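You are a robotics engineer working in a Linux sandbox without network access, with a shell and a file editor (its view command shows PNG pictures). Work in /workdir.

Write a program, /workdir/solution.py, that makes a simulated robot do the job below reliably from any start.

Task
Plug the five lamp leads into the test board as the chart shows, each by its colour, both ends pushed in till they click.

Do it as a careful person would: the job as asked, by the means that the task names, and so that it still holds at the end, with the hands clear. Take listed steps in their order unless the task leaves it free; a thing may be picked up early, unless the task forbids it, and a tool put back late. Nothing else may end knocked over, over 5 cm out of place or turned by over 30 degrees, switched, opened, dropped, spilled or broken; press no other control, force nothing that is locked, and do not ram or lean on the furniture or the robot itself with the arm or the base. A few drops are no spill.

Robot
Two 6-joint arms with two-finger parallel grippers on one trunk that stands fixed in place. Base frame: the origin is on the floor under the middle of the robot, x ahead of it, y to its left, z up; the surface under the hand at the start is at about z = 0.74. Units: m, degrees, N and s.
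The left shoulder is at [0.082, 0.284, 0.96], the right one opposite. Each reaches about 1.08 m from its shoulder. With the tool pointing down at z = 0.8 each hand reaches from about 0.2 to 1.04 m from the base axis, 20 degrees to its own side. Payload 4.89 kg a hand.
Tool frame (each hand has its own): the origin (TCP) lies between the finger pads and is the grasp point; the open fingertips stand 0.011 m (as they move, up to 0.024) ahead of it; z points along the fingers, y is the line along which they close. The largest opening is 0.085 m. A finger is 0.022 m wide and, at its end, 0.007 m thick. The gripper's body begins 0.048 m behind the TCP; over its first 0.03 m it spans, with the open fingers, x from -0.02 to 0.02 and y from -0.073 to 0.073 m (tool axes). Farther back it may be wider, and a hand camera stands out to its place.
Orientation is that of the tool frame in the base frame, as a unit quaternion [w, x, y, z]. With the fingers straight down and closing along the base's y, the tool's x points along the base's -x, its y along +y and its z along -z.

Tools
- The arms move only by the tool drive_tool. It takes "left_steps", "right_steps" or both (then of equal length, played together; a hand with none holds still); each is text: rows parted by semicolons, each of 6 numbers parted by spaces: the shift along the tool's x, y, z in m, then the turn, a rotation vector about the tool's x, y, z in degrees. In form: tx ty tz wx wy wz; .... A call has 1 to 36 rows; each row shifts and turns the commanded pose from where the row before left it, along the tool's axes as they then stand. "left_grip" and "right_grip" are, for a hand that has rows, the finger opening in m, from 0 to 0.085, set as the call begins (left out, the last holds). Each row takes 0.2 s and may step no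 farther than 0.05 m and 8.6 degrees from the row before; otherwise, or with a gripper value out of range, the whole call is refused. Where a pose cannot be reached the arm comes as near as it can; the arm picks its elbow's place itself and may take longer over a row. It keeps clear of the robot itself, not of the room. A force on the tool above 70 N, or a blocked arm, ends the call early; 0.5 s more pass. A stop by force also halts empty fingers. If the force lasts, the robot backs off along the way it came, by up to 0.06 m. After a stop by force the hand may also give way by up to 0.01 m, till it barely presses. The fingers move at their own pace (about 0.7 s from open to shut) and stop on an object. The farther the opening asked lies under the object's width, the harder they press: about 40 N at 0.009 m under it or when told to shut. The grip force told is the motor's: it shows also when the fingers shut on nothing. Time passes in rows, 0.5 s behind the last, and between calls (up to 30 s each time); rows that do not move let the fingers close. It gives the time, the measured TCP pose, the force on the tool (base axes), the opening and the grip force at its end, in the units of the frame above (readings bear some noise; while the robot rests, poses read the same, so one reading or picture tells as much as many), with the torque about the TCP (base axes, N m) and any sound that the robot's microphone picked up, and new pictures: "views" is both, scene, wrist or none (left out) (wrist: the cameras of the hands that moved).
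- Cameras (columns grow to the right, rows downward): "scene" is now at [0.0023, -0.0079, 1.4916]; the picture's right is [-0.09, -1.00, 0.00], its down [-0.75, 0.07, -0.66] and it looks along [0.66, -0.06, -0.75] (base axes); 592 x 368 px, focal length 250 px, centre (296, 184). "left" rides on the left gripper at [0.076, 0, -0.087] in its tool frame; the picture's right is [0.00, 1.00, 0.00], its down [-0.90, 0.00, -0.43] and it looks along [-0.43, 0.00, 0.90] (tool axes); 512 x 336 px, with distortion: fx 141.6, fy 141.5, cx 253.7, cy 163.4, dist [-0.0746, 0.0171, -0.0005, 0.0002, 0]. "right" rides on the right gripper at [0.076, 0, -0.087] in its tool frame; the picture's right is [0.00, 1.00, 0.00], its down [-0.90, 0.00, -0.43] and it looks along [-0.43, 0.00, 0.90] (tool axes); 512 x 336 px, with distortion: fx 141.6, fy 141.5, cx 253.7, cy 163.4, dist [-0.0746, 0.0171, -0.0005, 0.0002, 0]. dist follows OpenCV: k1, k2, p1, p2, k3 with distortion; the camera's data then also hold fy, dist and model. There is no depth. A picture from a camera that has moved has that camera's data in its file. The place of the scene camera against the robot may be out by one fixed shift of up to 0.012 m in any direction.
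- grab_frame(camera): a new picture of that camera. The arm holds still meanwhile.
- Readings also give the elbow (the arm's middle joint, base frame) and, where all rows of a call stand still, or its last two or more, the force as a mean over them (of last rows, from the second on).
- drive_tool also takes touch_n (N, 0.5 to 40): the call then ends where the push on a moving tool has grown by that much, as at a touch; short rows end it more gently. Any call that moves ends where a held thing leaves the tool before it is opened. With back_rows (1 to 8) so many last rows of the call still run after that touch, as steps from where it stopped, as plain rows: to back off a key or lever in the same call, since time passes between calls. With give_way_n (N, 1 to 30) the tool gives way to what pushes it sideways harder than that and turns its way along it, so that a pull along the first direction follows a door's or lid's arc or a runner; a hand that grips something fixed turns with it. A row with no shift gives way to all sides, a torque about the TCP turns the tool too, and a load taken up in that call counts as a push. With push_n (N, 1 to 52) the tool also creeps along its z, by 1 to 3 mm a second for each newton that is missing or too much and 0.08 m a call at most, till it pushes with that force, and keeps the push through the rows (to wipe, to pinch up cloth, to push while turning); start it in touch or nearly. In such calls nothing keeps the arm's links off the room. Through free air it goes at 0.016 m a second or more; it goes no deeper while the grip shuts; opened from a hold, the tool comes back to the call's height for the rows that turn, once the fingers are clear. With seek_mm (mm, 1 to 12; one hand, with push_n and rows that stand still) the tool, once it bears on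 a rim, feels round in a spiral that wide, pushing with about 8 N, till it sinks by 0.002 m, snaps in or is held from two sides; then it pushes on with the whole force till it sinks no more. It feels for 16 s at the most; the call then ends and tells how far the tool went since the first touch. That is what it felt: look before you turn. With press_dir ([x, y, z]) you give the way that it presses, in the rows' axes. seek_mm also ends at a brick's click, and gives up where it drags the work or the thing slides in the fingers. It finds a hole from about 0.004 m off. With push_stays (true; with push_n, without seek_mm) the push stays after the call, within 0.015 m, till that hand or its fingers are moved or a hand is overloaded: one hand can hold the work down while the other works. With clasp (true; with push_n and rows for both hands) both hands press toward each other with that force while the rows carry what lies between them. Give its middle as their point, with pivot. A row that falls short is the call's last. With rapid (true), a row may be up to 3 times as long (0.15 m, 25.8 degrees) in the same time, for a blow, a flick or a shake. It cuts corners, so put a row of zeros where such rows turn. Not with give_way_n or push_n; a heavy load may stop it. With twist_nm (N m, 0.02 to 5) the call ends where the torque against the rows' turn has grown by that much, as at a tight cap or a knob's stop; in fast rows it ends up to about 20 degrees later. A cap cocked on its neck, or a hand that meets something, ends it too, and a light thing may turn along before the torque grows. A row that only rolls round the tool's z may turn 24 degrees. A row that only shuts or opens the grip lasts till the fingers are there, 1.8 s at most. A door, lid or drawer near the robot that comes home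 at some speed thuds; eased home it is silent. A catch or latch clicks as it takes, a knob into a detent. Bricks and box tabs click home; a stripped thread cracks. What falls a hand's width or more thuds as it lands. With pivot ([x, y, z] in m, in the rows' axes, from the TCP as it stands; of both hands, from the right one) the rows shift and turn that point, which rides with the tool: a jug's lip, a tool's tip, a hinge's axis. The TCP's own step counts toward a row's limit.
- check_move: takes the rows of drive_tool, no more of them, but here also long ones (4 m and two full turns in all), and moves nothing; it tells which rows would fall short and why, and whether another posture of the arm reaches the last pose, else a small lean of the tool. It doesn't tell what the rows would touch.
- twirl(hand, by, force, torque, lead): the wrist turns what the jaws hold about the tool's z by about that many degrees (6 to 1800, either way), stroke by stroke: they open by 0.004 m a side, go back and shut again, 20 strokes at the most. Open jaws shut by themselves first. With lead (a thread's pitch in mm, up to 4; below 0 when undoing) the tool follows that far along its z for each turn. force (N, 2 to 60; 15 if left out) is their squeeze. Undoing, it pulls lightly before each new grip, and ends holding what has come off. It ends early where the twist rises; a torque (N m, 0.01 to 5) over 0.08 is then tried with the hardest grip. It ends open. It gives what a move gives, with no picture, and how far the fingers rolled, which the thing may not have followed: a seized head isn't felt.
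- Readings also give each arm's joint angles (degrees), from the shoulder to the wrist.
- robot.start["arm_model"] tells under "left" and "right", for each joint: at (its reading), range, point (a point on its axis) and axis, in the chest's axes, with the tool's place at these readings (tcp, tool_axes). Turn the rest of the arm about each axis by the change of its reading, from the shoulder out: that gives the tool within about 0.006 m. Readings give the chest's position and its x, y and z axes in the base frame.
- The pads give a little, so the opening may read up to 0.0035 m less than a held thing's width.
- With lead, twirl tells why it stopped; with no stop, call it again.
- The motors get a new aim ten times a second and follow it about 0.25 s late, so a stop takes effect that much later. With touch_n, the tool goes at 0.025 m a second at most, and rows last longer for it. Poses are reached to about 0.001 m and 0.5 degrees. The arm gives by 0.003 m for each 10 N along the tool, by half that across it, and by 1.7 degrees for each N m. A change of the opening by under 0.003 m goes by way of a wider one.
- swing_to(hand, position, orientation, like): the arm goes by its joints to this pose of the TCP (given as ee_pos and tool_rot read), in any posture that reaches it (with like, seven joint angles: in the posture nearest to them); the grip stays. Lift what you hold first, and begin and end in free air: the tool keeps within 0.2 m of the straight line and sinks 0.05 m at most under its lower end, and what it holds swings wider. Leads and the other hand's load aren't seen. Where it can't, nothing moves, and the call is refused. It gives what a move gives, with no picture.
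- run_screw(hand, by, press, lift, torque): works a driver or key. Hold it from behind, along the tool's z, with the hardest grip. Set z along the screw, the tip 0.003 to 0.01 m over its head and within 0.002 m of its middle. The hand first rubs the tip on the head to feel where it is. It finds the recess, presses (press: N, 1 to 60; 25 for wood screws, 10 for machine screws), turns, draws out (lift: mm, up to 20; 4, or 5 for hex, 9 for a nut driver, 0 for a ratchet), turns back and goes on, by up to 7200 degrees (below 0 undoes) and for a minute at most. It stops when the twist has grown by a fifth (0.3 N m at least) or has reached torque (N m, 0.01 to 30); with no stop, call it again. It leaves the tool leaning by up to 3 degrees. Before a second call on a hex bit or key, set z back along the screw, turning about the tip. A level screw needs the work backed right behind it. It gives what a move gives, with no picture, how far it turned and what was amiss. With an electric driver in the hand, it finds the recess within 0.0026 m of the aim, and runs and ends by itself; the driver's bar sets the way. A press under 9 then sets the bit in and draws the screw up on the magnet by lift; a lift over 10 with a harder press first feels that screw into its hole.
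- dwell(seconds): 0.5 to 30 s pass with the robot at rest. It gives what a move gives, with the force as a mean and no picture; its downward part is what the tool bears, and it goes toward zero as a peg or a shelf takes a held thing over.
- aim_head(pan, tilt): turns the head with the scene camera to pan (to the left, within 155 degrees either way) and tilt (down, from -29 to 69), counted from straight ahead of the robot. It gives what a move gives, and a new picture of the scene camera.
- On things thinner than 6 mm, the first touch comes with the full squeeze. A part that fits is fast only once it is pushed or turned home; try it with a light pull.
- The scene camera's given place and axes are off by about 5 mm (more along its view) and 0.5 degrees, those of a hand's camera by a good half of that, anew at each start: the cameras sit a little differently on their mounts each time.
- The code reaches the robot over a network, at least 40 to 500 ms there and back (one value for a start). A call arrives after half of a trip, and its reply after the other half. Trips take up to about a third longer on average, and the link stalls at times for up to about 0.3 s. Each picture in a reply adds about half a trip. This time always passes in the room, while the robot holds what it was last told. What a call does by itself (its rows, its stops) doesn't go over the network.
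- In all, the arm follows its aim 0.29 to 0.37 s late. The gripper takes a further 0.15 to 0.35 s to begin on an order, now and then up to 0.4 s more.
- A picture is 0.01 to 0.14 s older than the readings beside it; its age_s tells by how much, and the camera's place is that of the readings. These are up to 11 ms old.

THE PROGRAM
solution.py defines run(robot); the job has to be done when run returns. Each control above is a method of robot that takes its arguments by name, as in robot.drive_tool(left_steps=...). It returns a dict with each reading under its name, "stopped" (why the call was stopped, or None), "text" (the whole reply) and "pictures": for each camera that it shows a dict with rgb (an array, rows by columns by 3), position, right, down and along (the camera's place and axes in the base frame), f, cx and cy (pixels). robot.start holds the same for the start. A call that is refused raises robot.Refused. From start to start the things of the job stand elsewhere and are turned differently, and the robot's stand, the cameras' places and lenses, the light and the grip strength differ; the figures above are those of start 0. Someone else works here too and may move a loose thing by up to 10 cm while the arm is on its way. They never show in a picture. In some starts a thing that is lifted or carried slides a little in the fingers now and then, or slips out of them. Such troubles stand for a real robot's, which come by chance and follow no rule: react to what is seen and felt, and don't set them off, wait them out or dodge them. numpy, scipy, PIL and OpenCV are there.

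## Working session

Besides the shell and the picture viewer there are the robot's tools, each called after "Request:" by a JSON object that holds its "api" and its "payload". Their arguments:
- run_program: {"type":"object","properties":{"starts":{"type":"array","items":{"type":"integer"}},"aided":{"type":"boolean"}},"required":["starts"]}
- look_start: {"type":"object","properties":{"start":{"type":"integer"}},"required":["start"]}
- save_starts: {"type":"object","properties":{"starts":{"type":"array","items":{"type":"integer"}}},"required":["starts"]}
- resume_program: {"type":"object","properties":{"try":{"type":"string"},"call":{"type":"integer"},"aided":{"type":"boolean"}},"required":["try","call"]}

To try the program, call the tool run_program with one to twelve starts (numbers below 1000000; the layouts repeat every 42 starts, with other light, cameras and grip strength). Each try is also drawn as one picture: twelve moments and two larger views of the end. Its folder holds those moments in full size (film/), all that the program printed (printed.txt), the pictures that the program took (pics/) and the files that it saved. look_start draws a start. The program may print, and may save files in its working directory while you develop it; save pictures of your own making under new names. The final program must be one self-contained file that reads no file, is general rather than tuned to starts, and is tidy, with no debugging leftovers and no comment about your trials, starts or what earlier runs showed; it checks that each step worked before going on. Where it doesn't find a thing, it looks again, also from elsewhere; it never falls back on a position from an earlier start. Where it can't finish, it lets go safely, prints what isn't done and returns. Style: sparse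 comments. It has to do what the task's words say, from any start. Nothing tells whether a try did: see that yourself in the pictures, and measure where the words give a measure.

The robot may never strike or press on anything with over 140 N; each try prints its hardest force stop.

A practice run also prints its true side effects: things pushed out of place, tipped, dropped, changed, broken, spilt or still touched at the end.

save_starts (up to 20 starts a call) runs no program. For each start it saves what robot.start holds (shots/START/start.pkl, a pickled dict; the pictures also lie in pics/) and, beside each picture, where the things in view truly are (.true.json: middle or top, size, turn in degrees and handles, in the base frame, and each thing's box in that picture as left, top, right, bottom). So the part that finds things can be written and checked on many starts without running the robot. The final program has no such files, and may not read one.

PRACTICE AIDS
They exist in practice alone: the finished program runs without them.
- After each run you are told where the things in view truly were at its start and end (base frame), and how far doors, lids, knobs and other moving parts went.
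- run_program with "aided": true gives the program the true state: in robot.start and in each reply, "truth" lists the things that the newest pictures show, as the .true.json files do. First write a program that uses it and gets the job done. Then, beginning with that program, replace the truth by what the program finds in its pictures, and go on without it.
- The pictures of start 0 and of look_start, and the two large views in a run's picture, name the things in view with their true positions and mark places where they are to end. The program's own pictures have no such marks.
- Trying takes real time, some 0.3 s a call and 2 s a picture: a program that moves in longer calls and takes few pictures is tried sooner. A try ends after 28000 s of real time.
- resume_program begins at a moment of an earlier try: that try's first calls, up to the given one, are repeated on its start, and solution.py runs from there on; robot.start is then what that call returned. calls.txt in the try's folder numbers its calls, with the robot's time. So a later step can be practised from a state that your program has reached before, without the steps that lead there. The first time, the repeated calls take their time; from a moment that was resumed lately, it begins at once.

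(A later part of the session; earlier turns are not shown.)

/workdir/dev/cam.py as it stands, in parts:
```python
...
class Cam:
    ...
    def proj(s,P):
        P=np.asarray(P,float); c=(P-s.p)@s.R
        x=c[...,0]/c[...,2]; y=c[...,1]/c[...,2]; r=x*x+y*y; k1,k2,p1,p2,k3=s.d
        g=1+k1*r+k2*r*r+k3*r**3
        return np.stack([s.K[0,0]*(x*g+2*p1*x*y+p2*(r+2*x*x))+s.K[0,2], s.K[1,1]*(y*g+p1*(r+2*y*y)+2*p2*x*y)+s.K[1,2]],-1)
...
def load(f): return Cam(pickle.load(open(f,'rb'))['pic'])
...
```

View /workdir/dev/m.png

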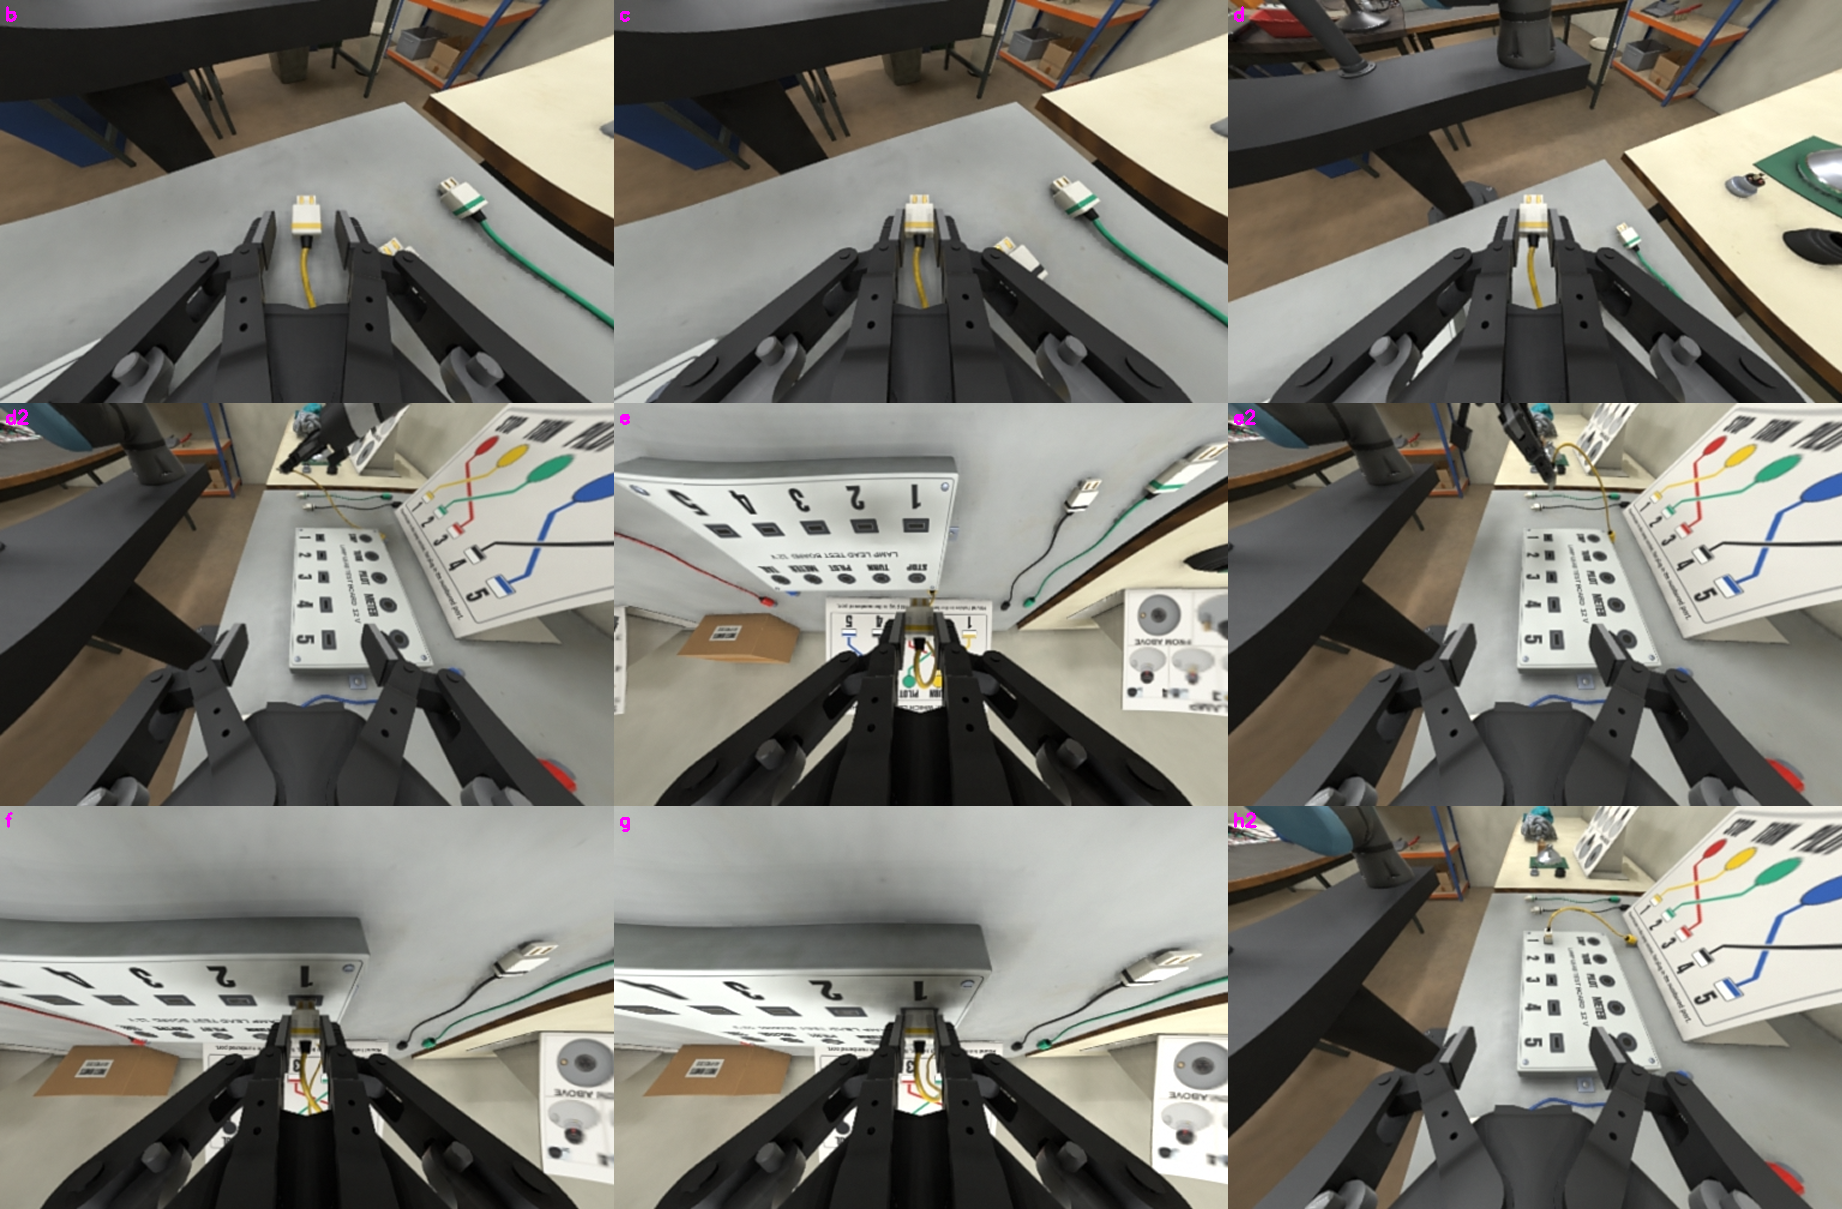

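View /workdir/runs/006_start0/film.png

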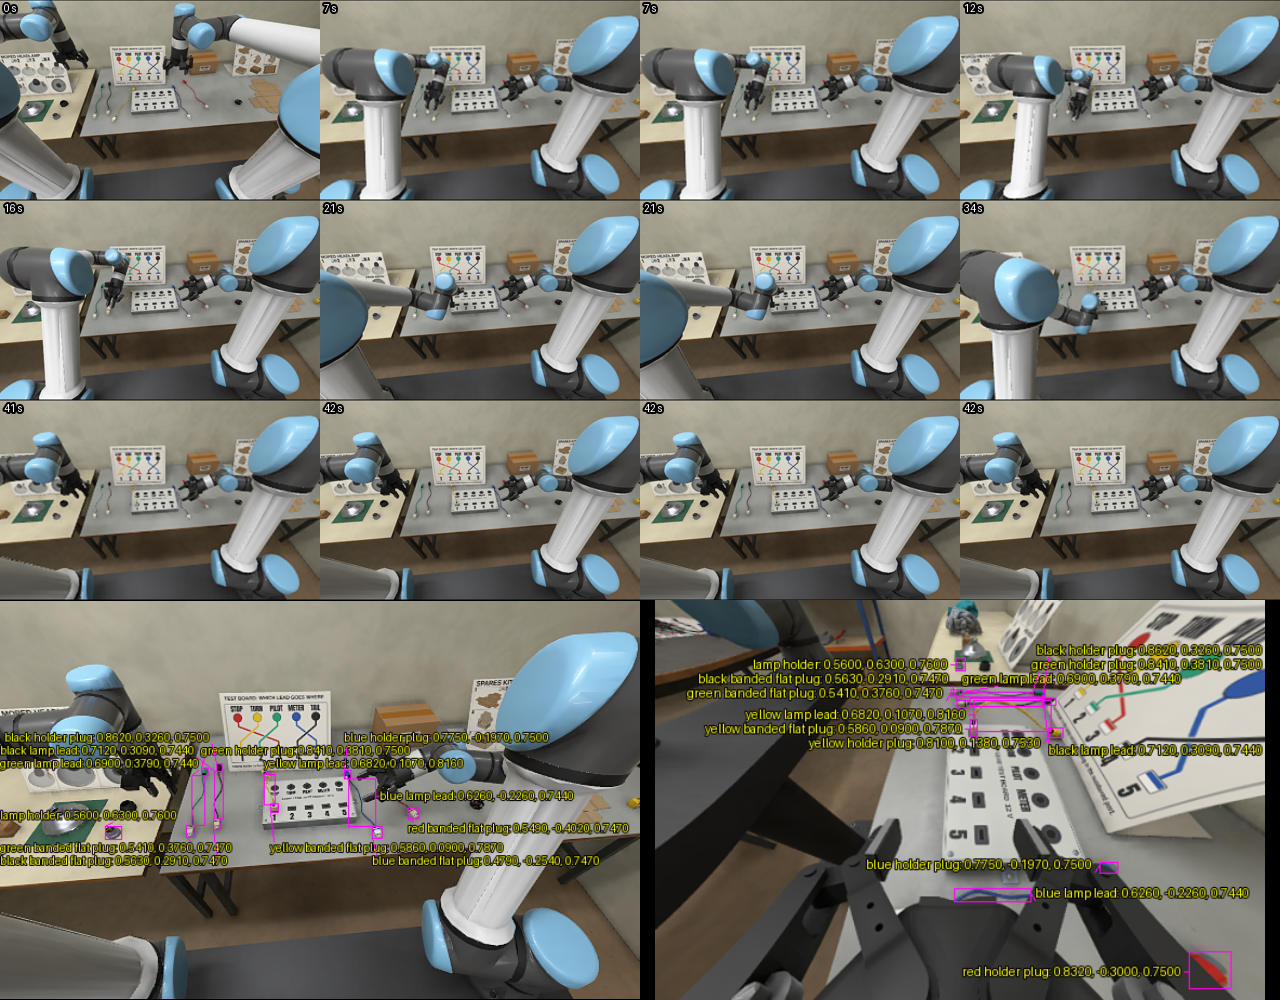

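View /workdir/dev/m2.png

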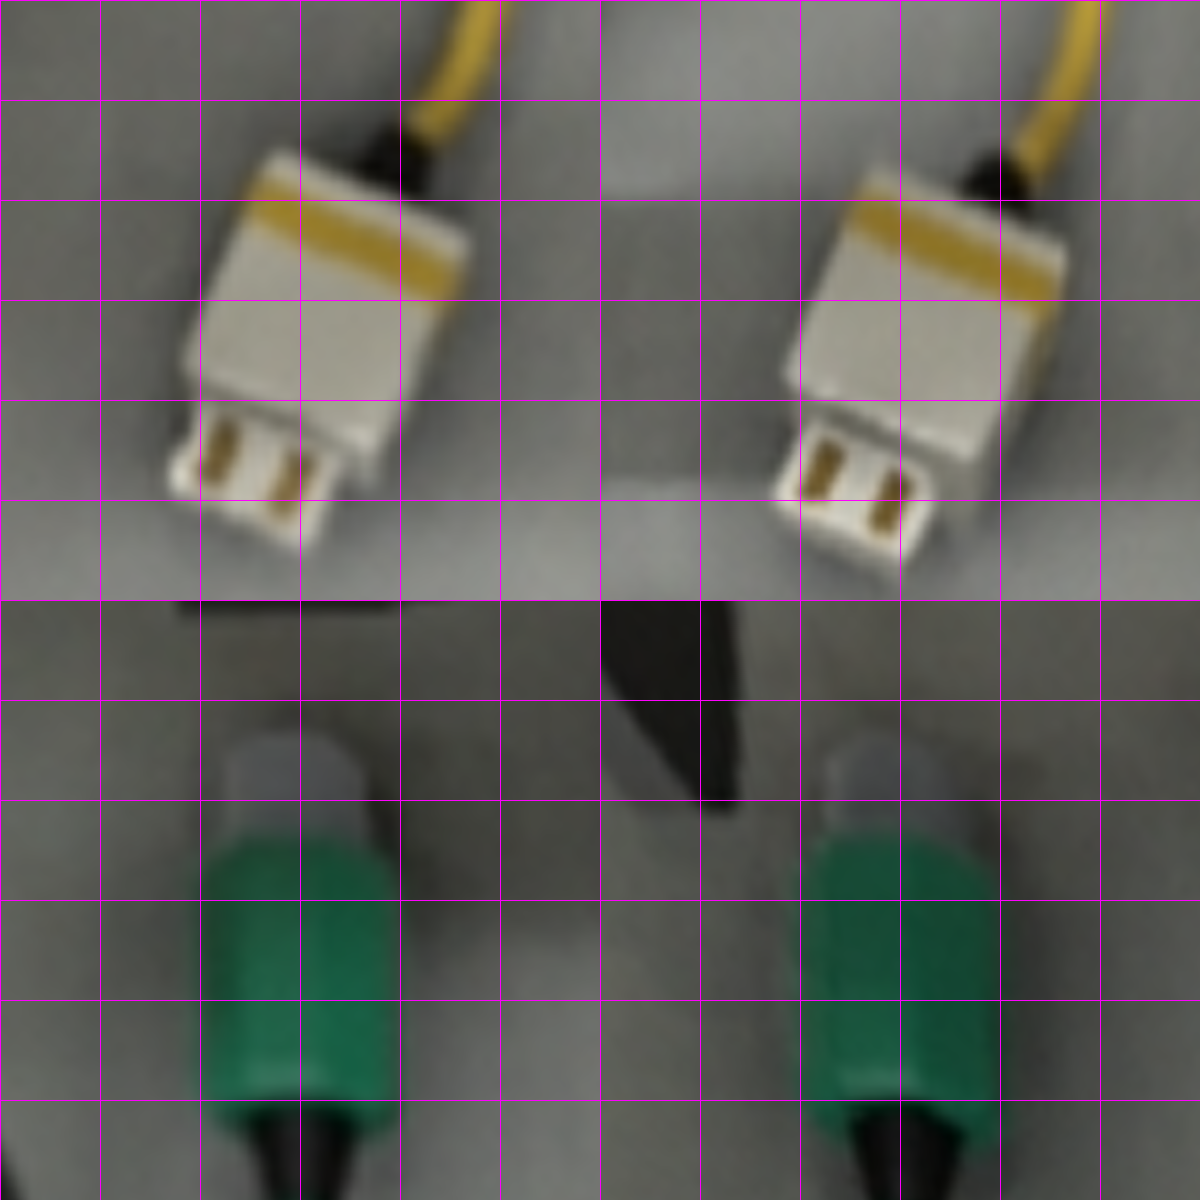

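```bash
cd /workdir/dev; mkdir -p parts; cat > parts/p0_geom.py <<'E'
"""Plugs the five lamp leads into the test board as the chart shows."""
import itertools

import cv2
import numpy as np
from scipy import ndimage as ndi
from scipy.optimize import least_squares, linear_sum_assignment
from scipy.spatial.transform import Rotation

X, Y, UP = np.eye(3)
DOWN = np.diag([-1.0, 1.0, -1.0])
HANDS = ("left", "right")
SIDE = {"left": 1.0, "right": -1.0}
COLOURS = ("red", "yellow", "green", "blue", "black")


# ---------------------------------------------------------------- geometry

def norm(v):
    return np.linalg.norm(v, axis=-1)


def unit(v):
    return v / np.maximum(norm(v), 1e-12)[..., None]


def turn(axis, degrees):
    return Rotation.from_rotvec(np.multiply.outer(np.radians(degrees), unit(np.asarray(axis, float)))).as_matrix()


def exp_rot(w):
    return Rotation.from_rotvec(w).as_matrix()


def log_rot(R):
    return Rotation.from_matrix(R).as_rotvec()


def frame(z, x):
    """Axes with the given z and with x as near as possible to the given x."""
    z = unit(np.asarray(z, float))
    x = unit(x - z * np.sum(x * z, -1)[..., None])
    return np.stack([x, np.cross(z, x), z + 0 * x], -1)


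def heading(degrees):
    a = np.radians(degrees)
    return np.stack([np.cos(a), np.sin(a), 0 * a], -1)


def azimuth(v):
    return np.degrees(np.arctan2(v[..., 1], v[..., 0]))


def wrap(degrees):
    return (degrees + 180.0) % 360.0 - 180.0


def level(v):
    return v * [1.0, 1.0, 0.0]


def grid(*axes):
    return np.stack(np.meshgrid(*axes, indexing="ij"), -1).reshape(-1, len(axes))


class Pose:
    def __init__(self, p, R):
        self.p, self.R = np.asarray(p, float), np.asarray(R, float)

    def __matmul__(self, other):
        if isinstance(other, Pose):
            return Pose(self.p + self.R @ other.p, self.R @ other.R)
        return np.asarray(other, float) @ self.R.T + self.p

    def inv(self):
        return Pose(-self.R.T @ self.p, self.R.T)

    def local(self, points):
        return (points - self.p) @ self.R

    def moved(self, shift):
        return Pose(self.p + shift, self.R)

    def nudged(self, v):
        return self @ Pose(v[:3], exp_rot(v[3:6]))

    def toward(self, other, share):
        return Pose(self.p + share * (other.p - self.p), self.R @ exp_rot(share * log_rot(self.R.T @ other.R)))

    def gap(self, other):
        return norm(other.p - self.p), np.degrees(norm(log_rot(self.R.T @ other.R)))


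E
cat > kin0.py <<'E'
exec(open('parts/p0_geom.py').read())
import pickle
class Kin:
    def __init__(s,m,chest,side):
        P=np.array(m['point'])+chest; A=np.array(m['axis']); s.side=side
        n=A[1]; s.base=P[0]; flat=lambda v:v-n*(v@n)
        s.l1=norm(flat(P[3]-P[1])); s.l2=norm(flat(P[4]-P[3])); s.off=(P[5]-P[0])@n
        tcp=np.array(m['tcp'])+chest; z=A[6]
        s.d5=(P[6]-P[5])@A[5]*side; s.d6=norm(tcp-(P[5]+A[5]*side*s.d5))
        s.lim=np.array(m['range'])[[0,1,3,4,5,6]]
    def ik(s,p,R,flip=1):
        z=R[...,2]; W=p-s.d6*z; r=W-s.base
        q=np.arctan2(r[...,1],r[...,0])-np.arcsin(np.clip(s.off/norm(r[...,:2]),-1,1))
        f=heading(np.degrees(q)); n=np.cross(UP,f)
        w=flip*unit(np.cross(z,n)); V=r-s.d5*w
        a=(V*f).sum(-1); b=V[...,2]; d=np.hypot(a,b)
        el=np.arccos(np.clip((d*d-s.l1**2-s.l2**2)/(2*s.l1*s.l2),-1,1))
        sh=np.arctan2(a,b)-np.arctan2(s.l2*np.sin(el),s.l1+s.l2*np.cos(el))
        j5=np.degrees(sh+el-np.arctan2((w*f).sum(-1),w[...,2]))+90
        j5=wrap(j5-103.5)+103.5
        j6=flip*np.degrees(np.arccos(np.clip(-s.side*(z*n).sum(-1),-1,1)))
        j7=s.side*np.degrees(np.arctan2(-(R[...,1]*w).sum(-1),-(R[...,0]*w).sum(-1)))
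        return np.stack([-s.side*np.degrees(q),np.degrees(sh),np.degrees(el),j5,j6,-j7],-1)
if __name__=='__main__':
    import glob
    d=pickle.load(open('../shots/0/start.pkl','rb'))
    K={h:Kin(d['arm_model'][h],np.array(d['chest position']),SIDE[h]) for h in HANDS}
    print(vars(K['left']),vars(K['right']))
    for f in sorted(glob.glob('../runs/006_start0/[a-h].pkl')):
        l=pickle.load(open(f,'rb'))['last']
        for h in HANDS:
            q=l[h+'_tool_rot']; R=Rotation.from_quat([*q[1:],q[0]]).as_matrix()
            print(h,K[h].ik(np.array(l[h+'_ee_pos']),R).round(1),l[h+'_joint angles'])
E
python3 kin0.py
cat > m3.py <<'E'
exec(open('parts/p0_geom.py').read())
import pickle
im=pickle.load(open('../runs/006_start0/e2.pkl','rb'))['pic']['rgb'][0:110,190:330]
im2=pickle.load(open('../runs/006_start0/g2.pkl','rb'))['pic']['rgb'][20:130,190:330]
im3=pickle.load(open('../runs/006_start0/d2.pkl','rb'))['pic']['rgb'][0:110,190:330]
cv2.imwrite('m.png',cv2.resize((255*(np.hstack([im,im2,im3])/255.)**0.6).astype(np.uint8),None,fx=4,fy=4,interpolation=cv2.INTER_CUBIC)[...,::-1])
E
python3 m3.py
```

```text
{'side': 1.0, 'base': array([0.0599, 0.4201, 0.96  ]), 'l1': np.float64(0.4249733223626855), 'l2': np.float64(0.3920256820657895), 'off': np.float64(-0.13401116999999999), 'd5': np.float64(0.10000462), 'd6': np.float64(0.2420200368564094), 'lim': array([[-170.,  170.],
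       [ -95.,  112.],
       [   2.,  164.],
       [ -66.,  273.],
       [-170.,  170.],
       [-175.,  175.]])} {'side': -1.0, 'base': array([ 0.0599, -0.4199,  0.96  ]), 'l1': np.float64(0.42494760718877267), 'l2': np.float64(0.3920314984641208), 'off': np.float64(0.13399811999999997), 'd5': np.float64(0.09996640000000002), 'd6': np.float64(0.2420801111814354), 'lim': array([[-170.,  170.],
       [ -95.,  112.],
       [   2.,  164.],
       [ -66.,  273.],
       [-170.,  170.],
       [-175.,  175.]])}
left [ 11.3  41.9  77.7  65.  100.4   7.2] [11.3, 41.8, 0.0, 77.7, 65.1, 100.4, -7.2]
right [-14.7  17.9 122.6 116.9  33.  -62.1] [-14.7, 17.9, 0.0, 122.7, 116.9, 33.0, 62.1]
left [ 11.4  49.7  80.2  75.5 100.3   7.1] [11.4, 49.6, 0.0, 80.2, 75.6, 100.4, -7.1]
right [-14.7  17.9 122.7 116.9  33.  -62.1] [-14.7, 17.9, 0.0, 122.7, 116.9, 33.0, 62.1]
left [ 11.4  50.   79.7  75.  100.6   7.5] [11.4, 49.9, 0.0, 79.8, 75.2, 100.6, -7.4]
right [-14.7  17.9 122.7 116.9  33.  -62.1] [-14.7, 17.9, 0.0, 122.7, 116.9, 33.0, 62.1]
left [ 11.4  40.4  76.9  63.  100.1   7.6] [11.3, 40.4, 0.0, 76.9, 63.1, 100.0, -7.5]
right [-14.7  17.9 122.7 116.9  33.  -62.1] [-14.7, 17.9, 0.0, 122.7, 116.9, 33.0, 62.1]
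left [ 26.   18.4 121.  171.6 104.9 -21.8] [26.0, 18.4, 0.0, 121.1, 171.8, 104.9, 21.9]
right [-14.7  17.9 122.7 116.9  33.  -62.1] [-14.7, 17.9, 0.0, 122.7, 116.9, 33.0, 62.1]
left [ 26.4  31.2 123.1 186.4 104.8 -22.6] [26.3, 31.2, 0.0, 123.2, 186.5, 104.6, 22.4]
right [-14.7  17.9 122.7 116.9  33.  -62.1] [-14.7, 17.9, 0.0, 122.7, 116.9, 33.0, 62.1]
left [ 26.5  34.5 123.3 192.  105.6 -22.3] [26.5, 34.5, 0.0, 123.4, 192.0, 105.7, 22.3]
right [-14.7  17.9 122.7 116.9  33.  -62.1] [-14.7, 17.9, 0.0, 122.7, 116.9, 33.0, 62.1]
left [ -8.4  -5.5 116.7 111.3  90.1   8.6] [-8.4, -5.5, 0.0, 116.6, 111.3, 90.1, -8.5]
right [-14.7  17.9 122.7 116.9  33.  -62.1] [-14.7, 17.9, 0.0, 122.7, 116.9, 33.0, 62.1]
```

View /workdir/dev/m.png

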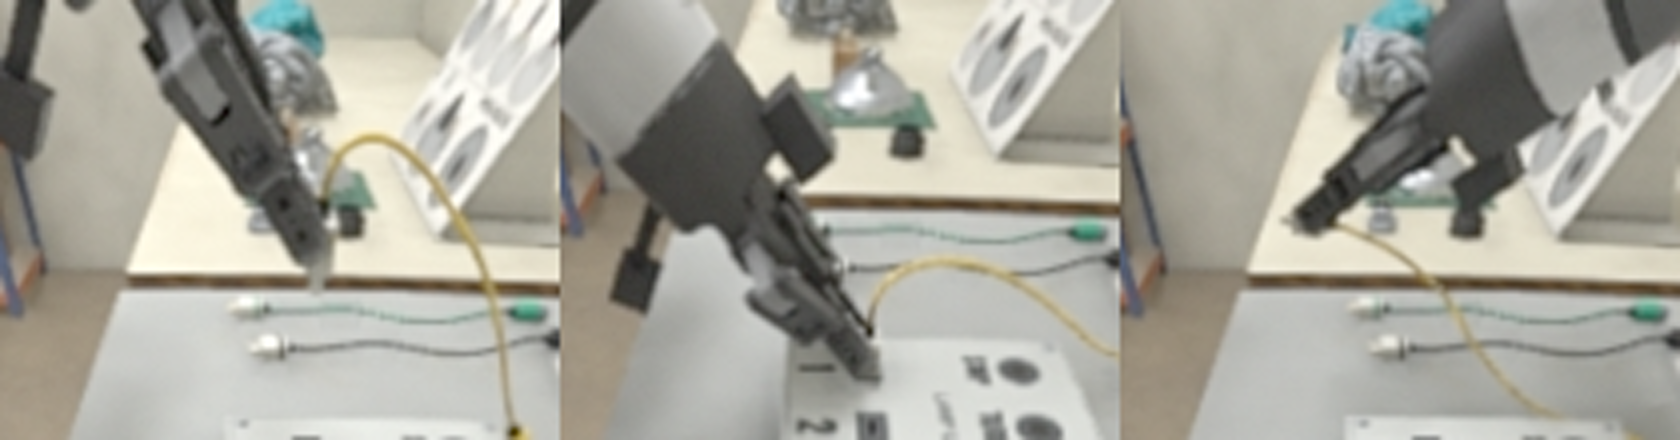

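```bash
cd /workdir/dev; cat > x0.py <<'E'
import pickle
class Bot:
    def __init__(s,robot):
        s.r=robot; s.last=robot.start; s.cmd={h:s.pose(h) for h in HANDS}
    def pose(s,h):
        q=s.last[h+'_tool_rot']
        return Pose(s.last[h+'_ee_pos'],Rotation.from_quat([*q[1:],q[0]]).as_matrix())
    def move(s,h,poses,grip=None,step=0.04,trn=8,pad=1,**kw):
        rows=[];P=s.cmd[h]
        for Q in poses:
            d,a=P.gap(Q); k=max(1,int(np.ceil(d/step)),int(np.ceil(a/trn)))
            seq=[P.toward(Q,i/k) for i in range(k+1)]
            for A,B in zip(seq,seq[1:]):
                D=A.inv()@B; rows.append(np.r_[D.p,np.degrees(log_rot(D.R))])
            P=Q
        rows+=[np.zeros(6)]*pad
        s.cmd[h]=P
        while rows:
            a={h+'_steps':'; '.join(' '.join('%.6f'%v for v in r) for r in rows[:36])}
            if grip is not None: a[h+'_grip']=grip
            rows=rows[36:]
            s.last=s.r.drive_tool(**a,**kw)
            if s.last['stopped']: s.cmd[h]=s.pose(h); break
        r=s.last; M=s.pose(h)
        print('  t',r['t'],r[h+'_ee_pos'],'err',((M.p-P.p)*1000).round(1),'%.1f'%M.gap(P)[1],'F',r[h+'_force'],'gap',r[h+'_finger_gap'],r[h+'_grip_force'],r[h+'_joint angles'],r['stopped'] or '',r.get('heard',''))
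        return r
    def grab(s,cam,name):
        r=s.r.grab_frame(camera=cam)
        pickle.dump(dict(pic=r['pictures'][cam],last={k:v for k,v in s.last.items() if k!='pictures'},truth=r.get('truth'),cam=cam),open(name+'.pkl','wb'))
        return r
E
cat > e3.py <<'E'
def run(robot):
    b=Bot(robot)
    # right camera looks along +y at the left gripper
    Rc=frame(Y,-X)@np.eye(3)
    Rr=frame(turn(X,-25.5)@Y,UP)
    cam=np.array([0.5,-0.08,1.05])
    b.move('left',[Pose([0.5,0.14,1.0],DOWN)],grip=0.022,pad=3)
    b.move('right',[Pose([0.5,-0.15,1.0],turn(Z:=UP,-90)@DOWN if 0 else turn(UP,90)@DOWN)])
    Rr=frame(turn(X,25.5)@Y,-UP)
    b.move('right',[Pose(cam-Rr@[0.076,0,-0.087],Rr)])
    b.grab('right','a')
    b.move('left',[Pose([0.5,0.16,1.0],turn(UP,90)@DOWN)]); b.grab('right','b')
    b.move('left',[b.cmd['left']],grip=0.04,pad=4); b.grab('right','c')
    b.move('right',[Pose([0.5,-0.2,1.1],Rr),Pose([0.5,-0.5,1.05],turn(UP,90)@DOWN)])
    for g in (0.019,0.03,0.04):
        b.move('left',[Pose([0.45,0.1,0.78],DOWN)],grip=g,pad=3)
        b.move('left',[Pose([0.45,0.1,0.75],DOWN)],step=0.002,touch_n=2)
    for t,az in ((45,0),(-25,90),(-40,90),(-50,90),(60,-90),(70,-90)):
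        R=turn(UP,az)@turn(Y,t)@DOWN
        b.move('left',[b.cmd['left'].moved(UP*0.06),Pose([0.45,0.0,0.83],R),Pose([0.45,0.0,0.80],R)],grip=0.022,pad=2)
        r=b.move('left',[Pose([0.45,0.0,0.74],R)],step=0.002,touch_n=2); print(t,az,r['left_ft_torque'])
    b.move('left',[b.cmd['left'].moved(UP*0.1)])
E
sed -i 's/turn(Z:=UP,-90)@DOWN if 0 else //' e3.py
cat parts/p0_geom.py x0.py e3.py > ../solution.py
```

```text
(no output)
```

Request:
{"api": "run_program", "payload": {"starts": [0]}}

```text
start 0: the program ran to its end; ended at 92 s after 28 calls; force stops 0; side effects: none; picture: runs/007_start0/film.png
truly, at the start (base frame, m): red lamp lead middle [0.69, -0.351, 0.744]; red holder plug middle [0.832, -0.3, 0.75], turned -70.0 degrees; red banded flat plug middle [0.549, -0.402, 0.747], turned -70.0 degrees; yellow lamp lead middle [0.638, 0.183, 0.744]; yellow holder plug middle [0.776, 0.121, 0.75], turned -114.0 degrees; yellow banded flat plug middle [0.501, 0.245, 0.747], turned -114.0 degrees; green lamp lead middle [0.69, 0.379, 0.744]; green holder plug middle [0.841, 0.381, 0.75], turned -89.0 degrees; green banded flat plug middle [0.541, 0.376, 0.747], turned -89.0 degrees; blue lamp lead middle [0.626, -0.226, 0.744]; blue holder plug middle [0.775, -0.197, 0.75], turned -79.0 degrees; blue banded flat plug middle [0.479, -0.254, 0.747], turned -79.0 degrees; black lamp lead middle [0.712, 0.309, 0.744]; black holder plug middle [0.862, 0.326, 0.75], turned -83.0 degrees; black banded flat plug middle [0.563, 0.291, 0.747], turned -83.0 degrees; dust boot middle [0.67, 0.62, 0.755], turned -90.0 degrees
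truly, at the end (base frame, m): red lamp lead middle [0.69, -0.351, 0.744]; red holder plug middle [0.832, -0.3, 0.75], turned -70.0 degrees; red banded flat plug middle [0.549, -0.402, 0.747], turned -70.0 degrees; yellow lamp lead middle [0.638, 0.183, 0.744]; yellow holder plug middle [0.776, 0.121, 0.75], turned -114.0 degrees; yellow banded flat plug middle [0.501, 0.245, 0.747], turned -114.0 degrees; green lamp lead middle [0.69, 0.379, 0.744]; green holder plug middle [0.841, 0.381, 0.75], turned -89.0 degrees; green banded flat plug middle [0.541, 0.376, 0.747], turned -89.0 degrees; blue lamp lead middle [0.626, -0.226, 0.744]; blue holder plug middle [0.775, -0.197, 0.75], turned -79.0 degrees; blue banded flat plug middle [0.479, -0.254, 0.747], turned -79.0 degrees; black lamp lead middle [0.712, 0.309, 0.744]; black holder plug middle [0.862, 0.326, 0.75], turned -83.0 degrees; black banded flat plug middle [0.563, 0.291, 0.747], turned -83.0 degrees
45 0 [-0.03, 0.0, 0.01]
  t 51.9 [0.4486, 0.0001, 0.7997] err [-1.4  0.1 -0.3] 0.1 F [-0.2, -0.7, -0.2] gap 0.0226 0.0 [41.5, 35.4, 0.0, 95.8, 114.1, 108.5, 134.3]  
  t 56.6 [0.4486, 0.0001, 0.7664] err [-1.4  0.1 26.4] 0.1 F [-0.9, 0.3, 1.3] gap 0.0226 0.0 [41.4, 38.4, 0.0, 96.7, 118.0, 108.4, 134.3] stopped in row 19 (left hand): the force on the tool changed by as much as was asked; the commanded pose now lies on the row's line, as far along as the tool got 
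-25 90 [0.02, 0.02, 0.01]
  t 58.9 [0.4502, 0.0006, 0.7998] err [ 0.2  0.6 -0.2] 0.3 F [0.9, -0.3, 0.6] gap 0.0226 0.1 [44.8, 42.3, 0.0, 85.2, 96.6, 117.3, 142.3]  
  t 63.7 [0.4504, 0.0017, 0.7655] err [ 0.4  1.7 25.5] 0.3 F [-0.6, -0.7, 0.7] gap 0.0226 0.0 [44.7, 45.2, 0.0, 86.1, 100.3, 117.4, 142.3] stopped in row 20 (left hand): the force on the tool changed by as much as was asked; the commanded pose now lies on the row's line, as far along as the tool got 
-40 90 [-0.01, -0.05, 0.01]
  t 66.0 [0.4489, -0.0005, 0.7999] err [-1.1 -0.5 -0.1] 0.3 F [0.4, -1.0, 0.2] gap 0.0226 0.1 [46.6, 47.1, 0.0, 78.4, 85.0, 121.8, 148.4]  
  t 70.9 [0.4496, -0.0008, 0.7638] err [-0.4 -0.8 23.8] 0.3 F [0.4, 0.3, 0.5] gap 0.0226 0.1 [46.6, 50.2, 0.0, 78.8, 88.5, 121.9, 148.4] stopped in row 21 (left hand): the force on the tool changed by as much as was asked; the commanded pose now lies on the row's line, as far along as the tool got 
-50 90 [0.03, 0.01, 0.01]
  t 77.4 [0.4509, 0.0004, 0.7978] err [ 0.9  0.4 -2.2] 0.3 F [-0.8, 0.2, -0.6] gap 0.0226 0.0 [47.7, 53.3, 0.0, 70.2, 71.4, 125.4, -24.3]  
  t 82.5 [0.4508, 0.0002, 0.7615] err [ 0.8  0.2 21.5] 0.3 F [0.5, -0.5, -0.1] gap 0.0226 0.3 [47.7, 56.3, 0.0, 70.4, 74.5, 125.5, -24.2] stopped in row 22 (left hand): the force on the tool changed by as much as was asked; the commanded pose now lies on the row's line, as far along as the tool got 
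60 -90 [0.02, 0.01, 0.02]
  t 84.8 [0.4509, 0.0008, 0.7994] err [ 0.9  0.8 -0.6] 0.3 F [0.9, 0.0, 0.4] gap 0.0226 0.0 [48.6, 59.2, 0.0, 62.3, 57.6, 128.3, -16.8]  
  t 90.1 [0.4492, 0.0013, 0.761] err [-0.8  1.3 21. ] 0.4 F [0.5, -0.2, 0.9] gap 0.0226 0.1 [48.7, 62.2, 0.0, 62.6, 61.0, 128.2, -16.8] stopped in row 22 (left hand): the force on the tool changed by as much as was asked; the commanded pose now lies on the row's line, as far along as the tool got 
70 -90 [-0.04, -0.01, 0.01]
  t 91.7 [0.4504, 0.0015, 0.8601] err [ 1.2  0.2 -0.9] 0.0 F [0.1, -0.7, -0.6] gap 0.0226 0.1 [48.6, 54.6, 0.0, 61.5, 52.3, 128.3, -16.8]
```

```bash
cd /workdir/dev; cut -c1-130 ../runs/007_start0/printed.txt | head -16; cat > m4.py <<'E'
exec(open('parts/p0_geom.py').read())
from cam import *
R='../runs/007_start0/'
ims=[]
for n,ax in (('a',0),('b',1),('c',1)):
    rec=pickle.load(open(R+n+'.pkl','rb')); c=Cam(rec['pic']); l=rec['last']; q=l['left_tool_rot']
    P=Pose(l['left_ee_pos'],Rotation.from_quat([*q[1:],q[0]]).as_matrix())
    res=0.0004
    Z,U=np.meshgrid(np.arange(-0.26,0.04,res)[:750],np.arange(-0.11,0.11,res)[:550],indexing='ij')
    pts=np.zeros(Z.shape+(3,)); pts[...,2]=Z; pts[...,ax]=U
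    uv=c.proj(P@pts).astype(np.float32)
    im=cv2.remap(c.rgb,uv[...,0],uv[...,1],cv2.INTER_CUBIC); im=(255*(im/255.)**0.6).astype(np.uint8)
    for i in range(0,750,50): im[i,::3]=(255,0,255)
    for i in range(25,550,50): im[::3,i]=(255,0,255)
    im[650,:]=(0,255,0); im[:,275]=(0,255,0)
    ims.append(im); print(P.local(c.p))
cv2.imwrite('m.png',np.hstack(ims)[...,::-1])
E
python3 m4.py
```

```text
  t 3.8 [0.4997, 0.1402, 0.9973] err [-0.3  0.2 -2.7] 0.3 F [0.4, -0.4, 0.5] gap 0.0225 0.0 [17.6, 5.3, 0.0, 106.2, 111.4, 90.2, 1
  t 7.3 [0.5003, -0.15, 1.0002] err [0.3 0.  0.2] 0.2 F [-0.2, -0.8, -0.5] gap 0.0852 0.2 [16.5, 4.4, 0.0, 106.7, 111.2, 90.0, -73
  t 10.6 [0.4997, -0.0615, 1.1196] err [ -0.3 -27.3 -36.5] 28.3 F [-0.1, 1.0, 0.4] gap 0.0852 0.1 [-2.3, 1.9, 0.0, 117.3, 80.9, 3.
  t 14.6 [0.5001, 0.1604, 0.9995] err [ 0.1  0.4 -0.5] 0.3 F [-0.5, -0.8, -0.6] gap 0.0225 0.1 [15.3, 3.8, 0.0, 107.4, 111.1, 89.9
  t 17.6 [0.5001, 0.1604, 0.9995] err [ 0.1  0.4 -0.5] 0.3 F [0.3, -0.1, 0.2] gap 0.0403 0.1 [15.3, 3.8, 0.0, 107.4, 111.1, 89.9, 
  t 23.3 [0.5004, -0.5217, 1.247] err [  0.4 -21.7 197. ] 28.4 F [-0.4, -0.7, -0.1] gap 0.0852 0.0 [-15.9, -8.8, 0.0, 89.2, 88.7, 
  t 27.1 [0.4503, 0.1007, 0.7801] err [0.3 0.7 0.1] 0.3 F [-0.2, -1.0, -0.3] gap 0.0194 0.1 [24.0, 23.6, 0.0, 123.0, 146.8, 90.2, 
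  t 30.1 [0.4503, 0.0999, 0.7641] err [ 0.3 -0.1 14.1] 0.3 F [-0.7, 0.6, 0.0] gap 0.0194 0.0 [24.0, 25.8, 0.0, 123.3, 149.2, 90.2,
  t 31.8 [0.45, 0.099, 0.7802] err [ 0.  -1.   0.2] 0.5 F [1.1, -0.1, -0.2] gap 0.0306 0.2 [23.8, 23.7, 0.0, 122.8, 146.2, 89.6, 2
  t 34.8 [0.4501, 0.1001, 0.7635] err [ 0.1  0.1 13.5] 0.5 F [-0.7, -0.2, -0.2] gap 0.0306 0.2 [23.8, 25.9, 0.0, 123.2, 148.9, 89.
  t 36.4 [0.4499, 0.0999, 0.7798] err [-0.1 -0.1 -0.2] 0.3 F [-0.6, -0.2, -0.7] gap 0.0406 0.1 [24.1, 23.7, 0.0, 123.0, 146.8, 90.
  t 39.5 [0.4507, 0.0996, 0.7624] err [ 0.7 -0.4 12.4] 0.3 F [0.8, 0.9, 0.9] gap 0.0406 0.1 [24.1, 26.1, 0.0, 123.2, 149.4, 90.2, 
  t 42.6 [0.4487, 0.0001, 0.7987] err [-1.3  0.1 -1.3] 0.1 F [-0.7, 0.8, 1.2] gap 0.0226 0.0 [25.9, 44.0, 0.0, 81.8, 83.7, 72.2, 1
  t 47.2 [0.45, 0.0001, 0.7648] err [ 0.   0.1 24.8] 0.1 F [-1.0, 0.2, 0.0] gap 0.0226 0.2 [25.8, 46.9, 0.0, 82.3, 87.1, 72.2, 18.
45 0 [-0.03, 0.0, 0.01]
  t 51.9 [0.4486, 0.0001, 0.7997] err [-1.4  0.1 -0.3] 0.1 F [-0.2, -0.7, -0.2] gap 0.0226 0.0 [41.5, 35.4, 0.0, 95.8, 114.1, 108.
[-0.000616   -0.29190388 -0.05006801]
[ 0.3122656  -0.00070319 -0.04616177]
[ 0.31236411 -0.00114479 -0.04616288]
```

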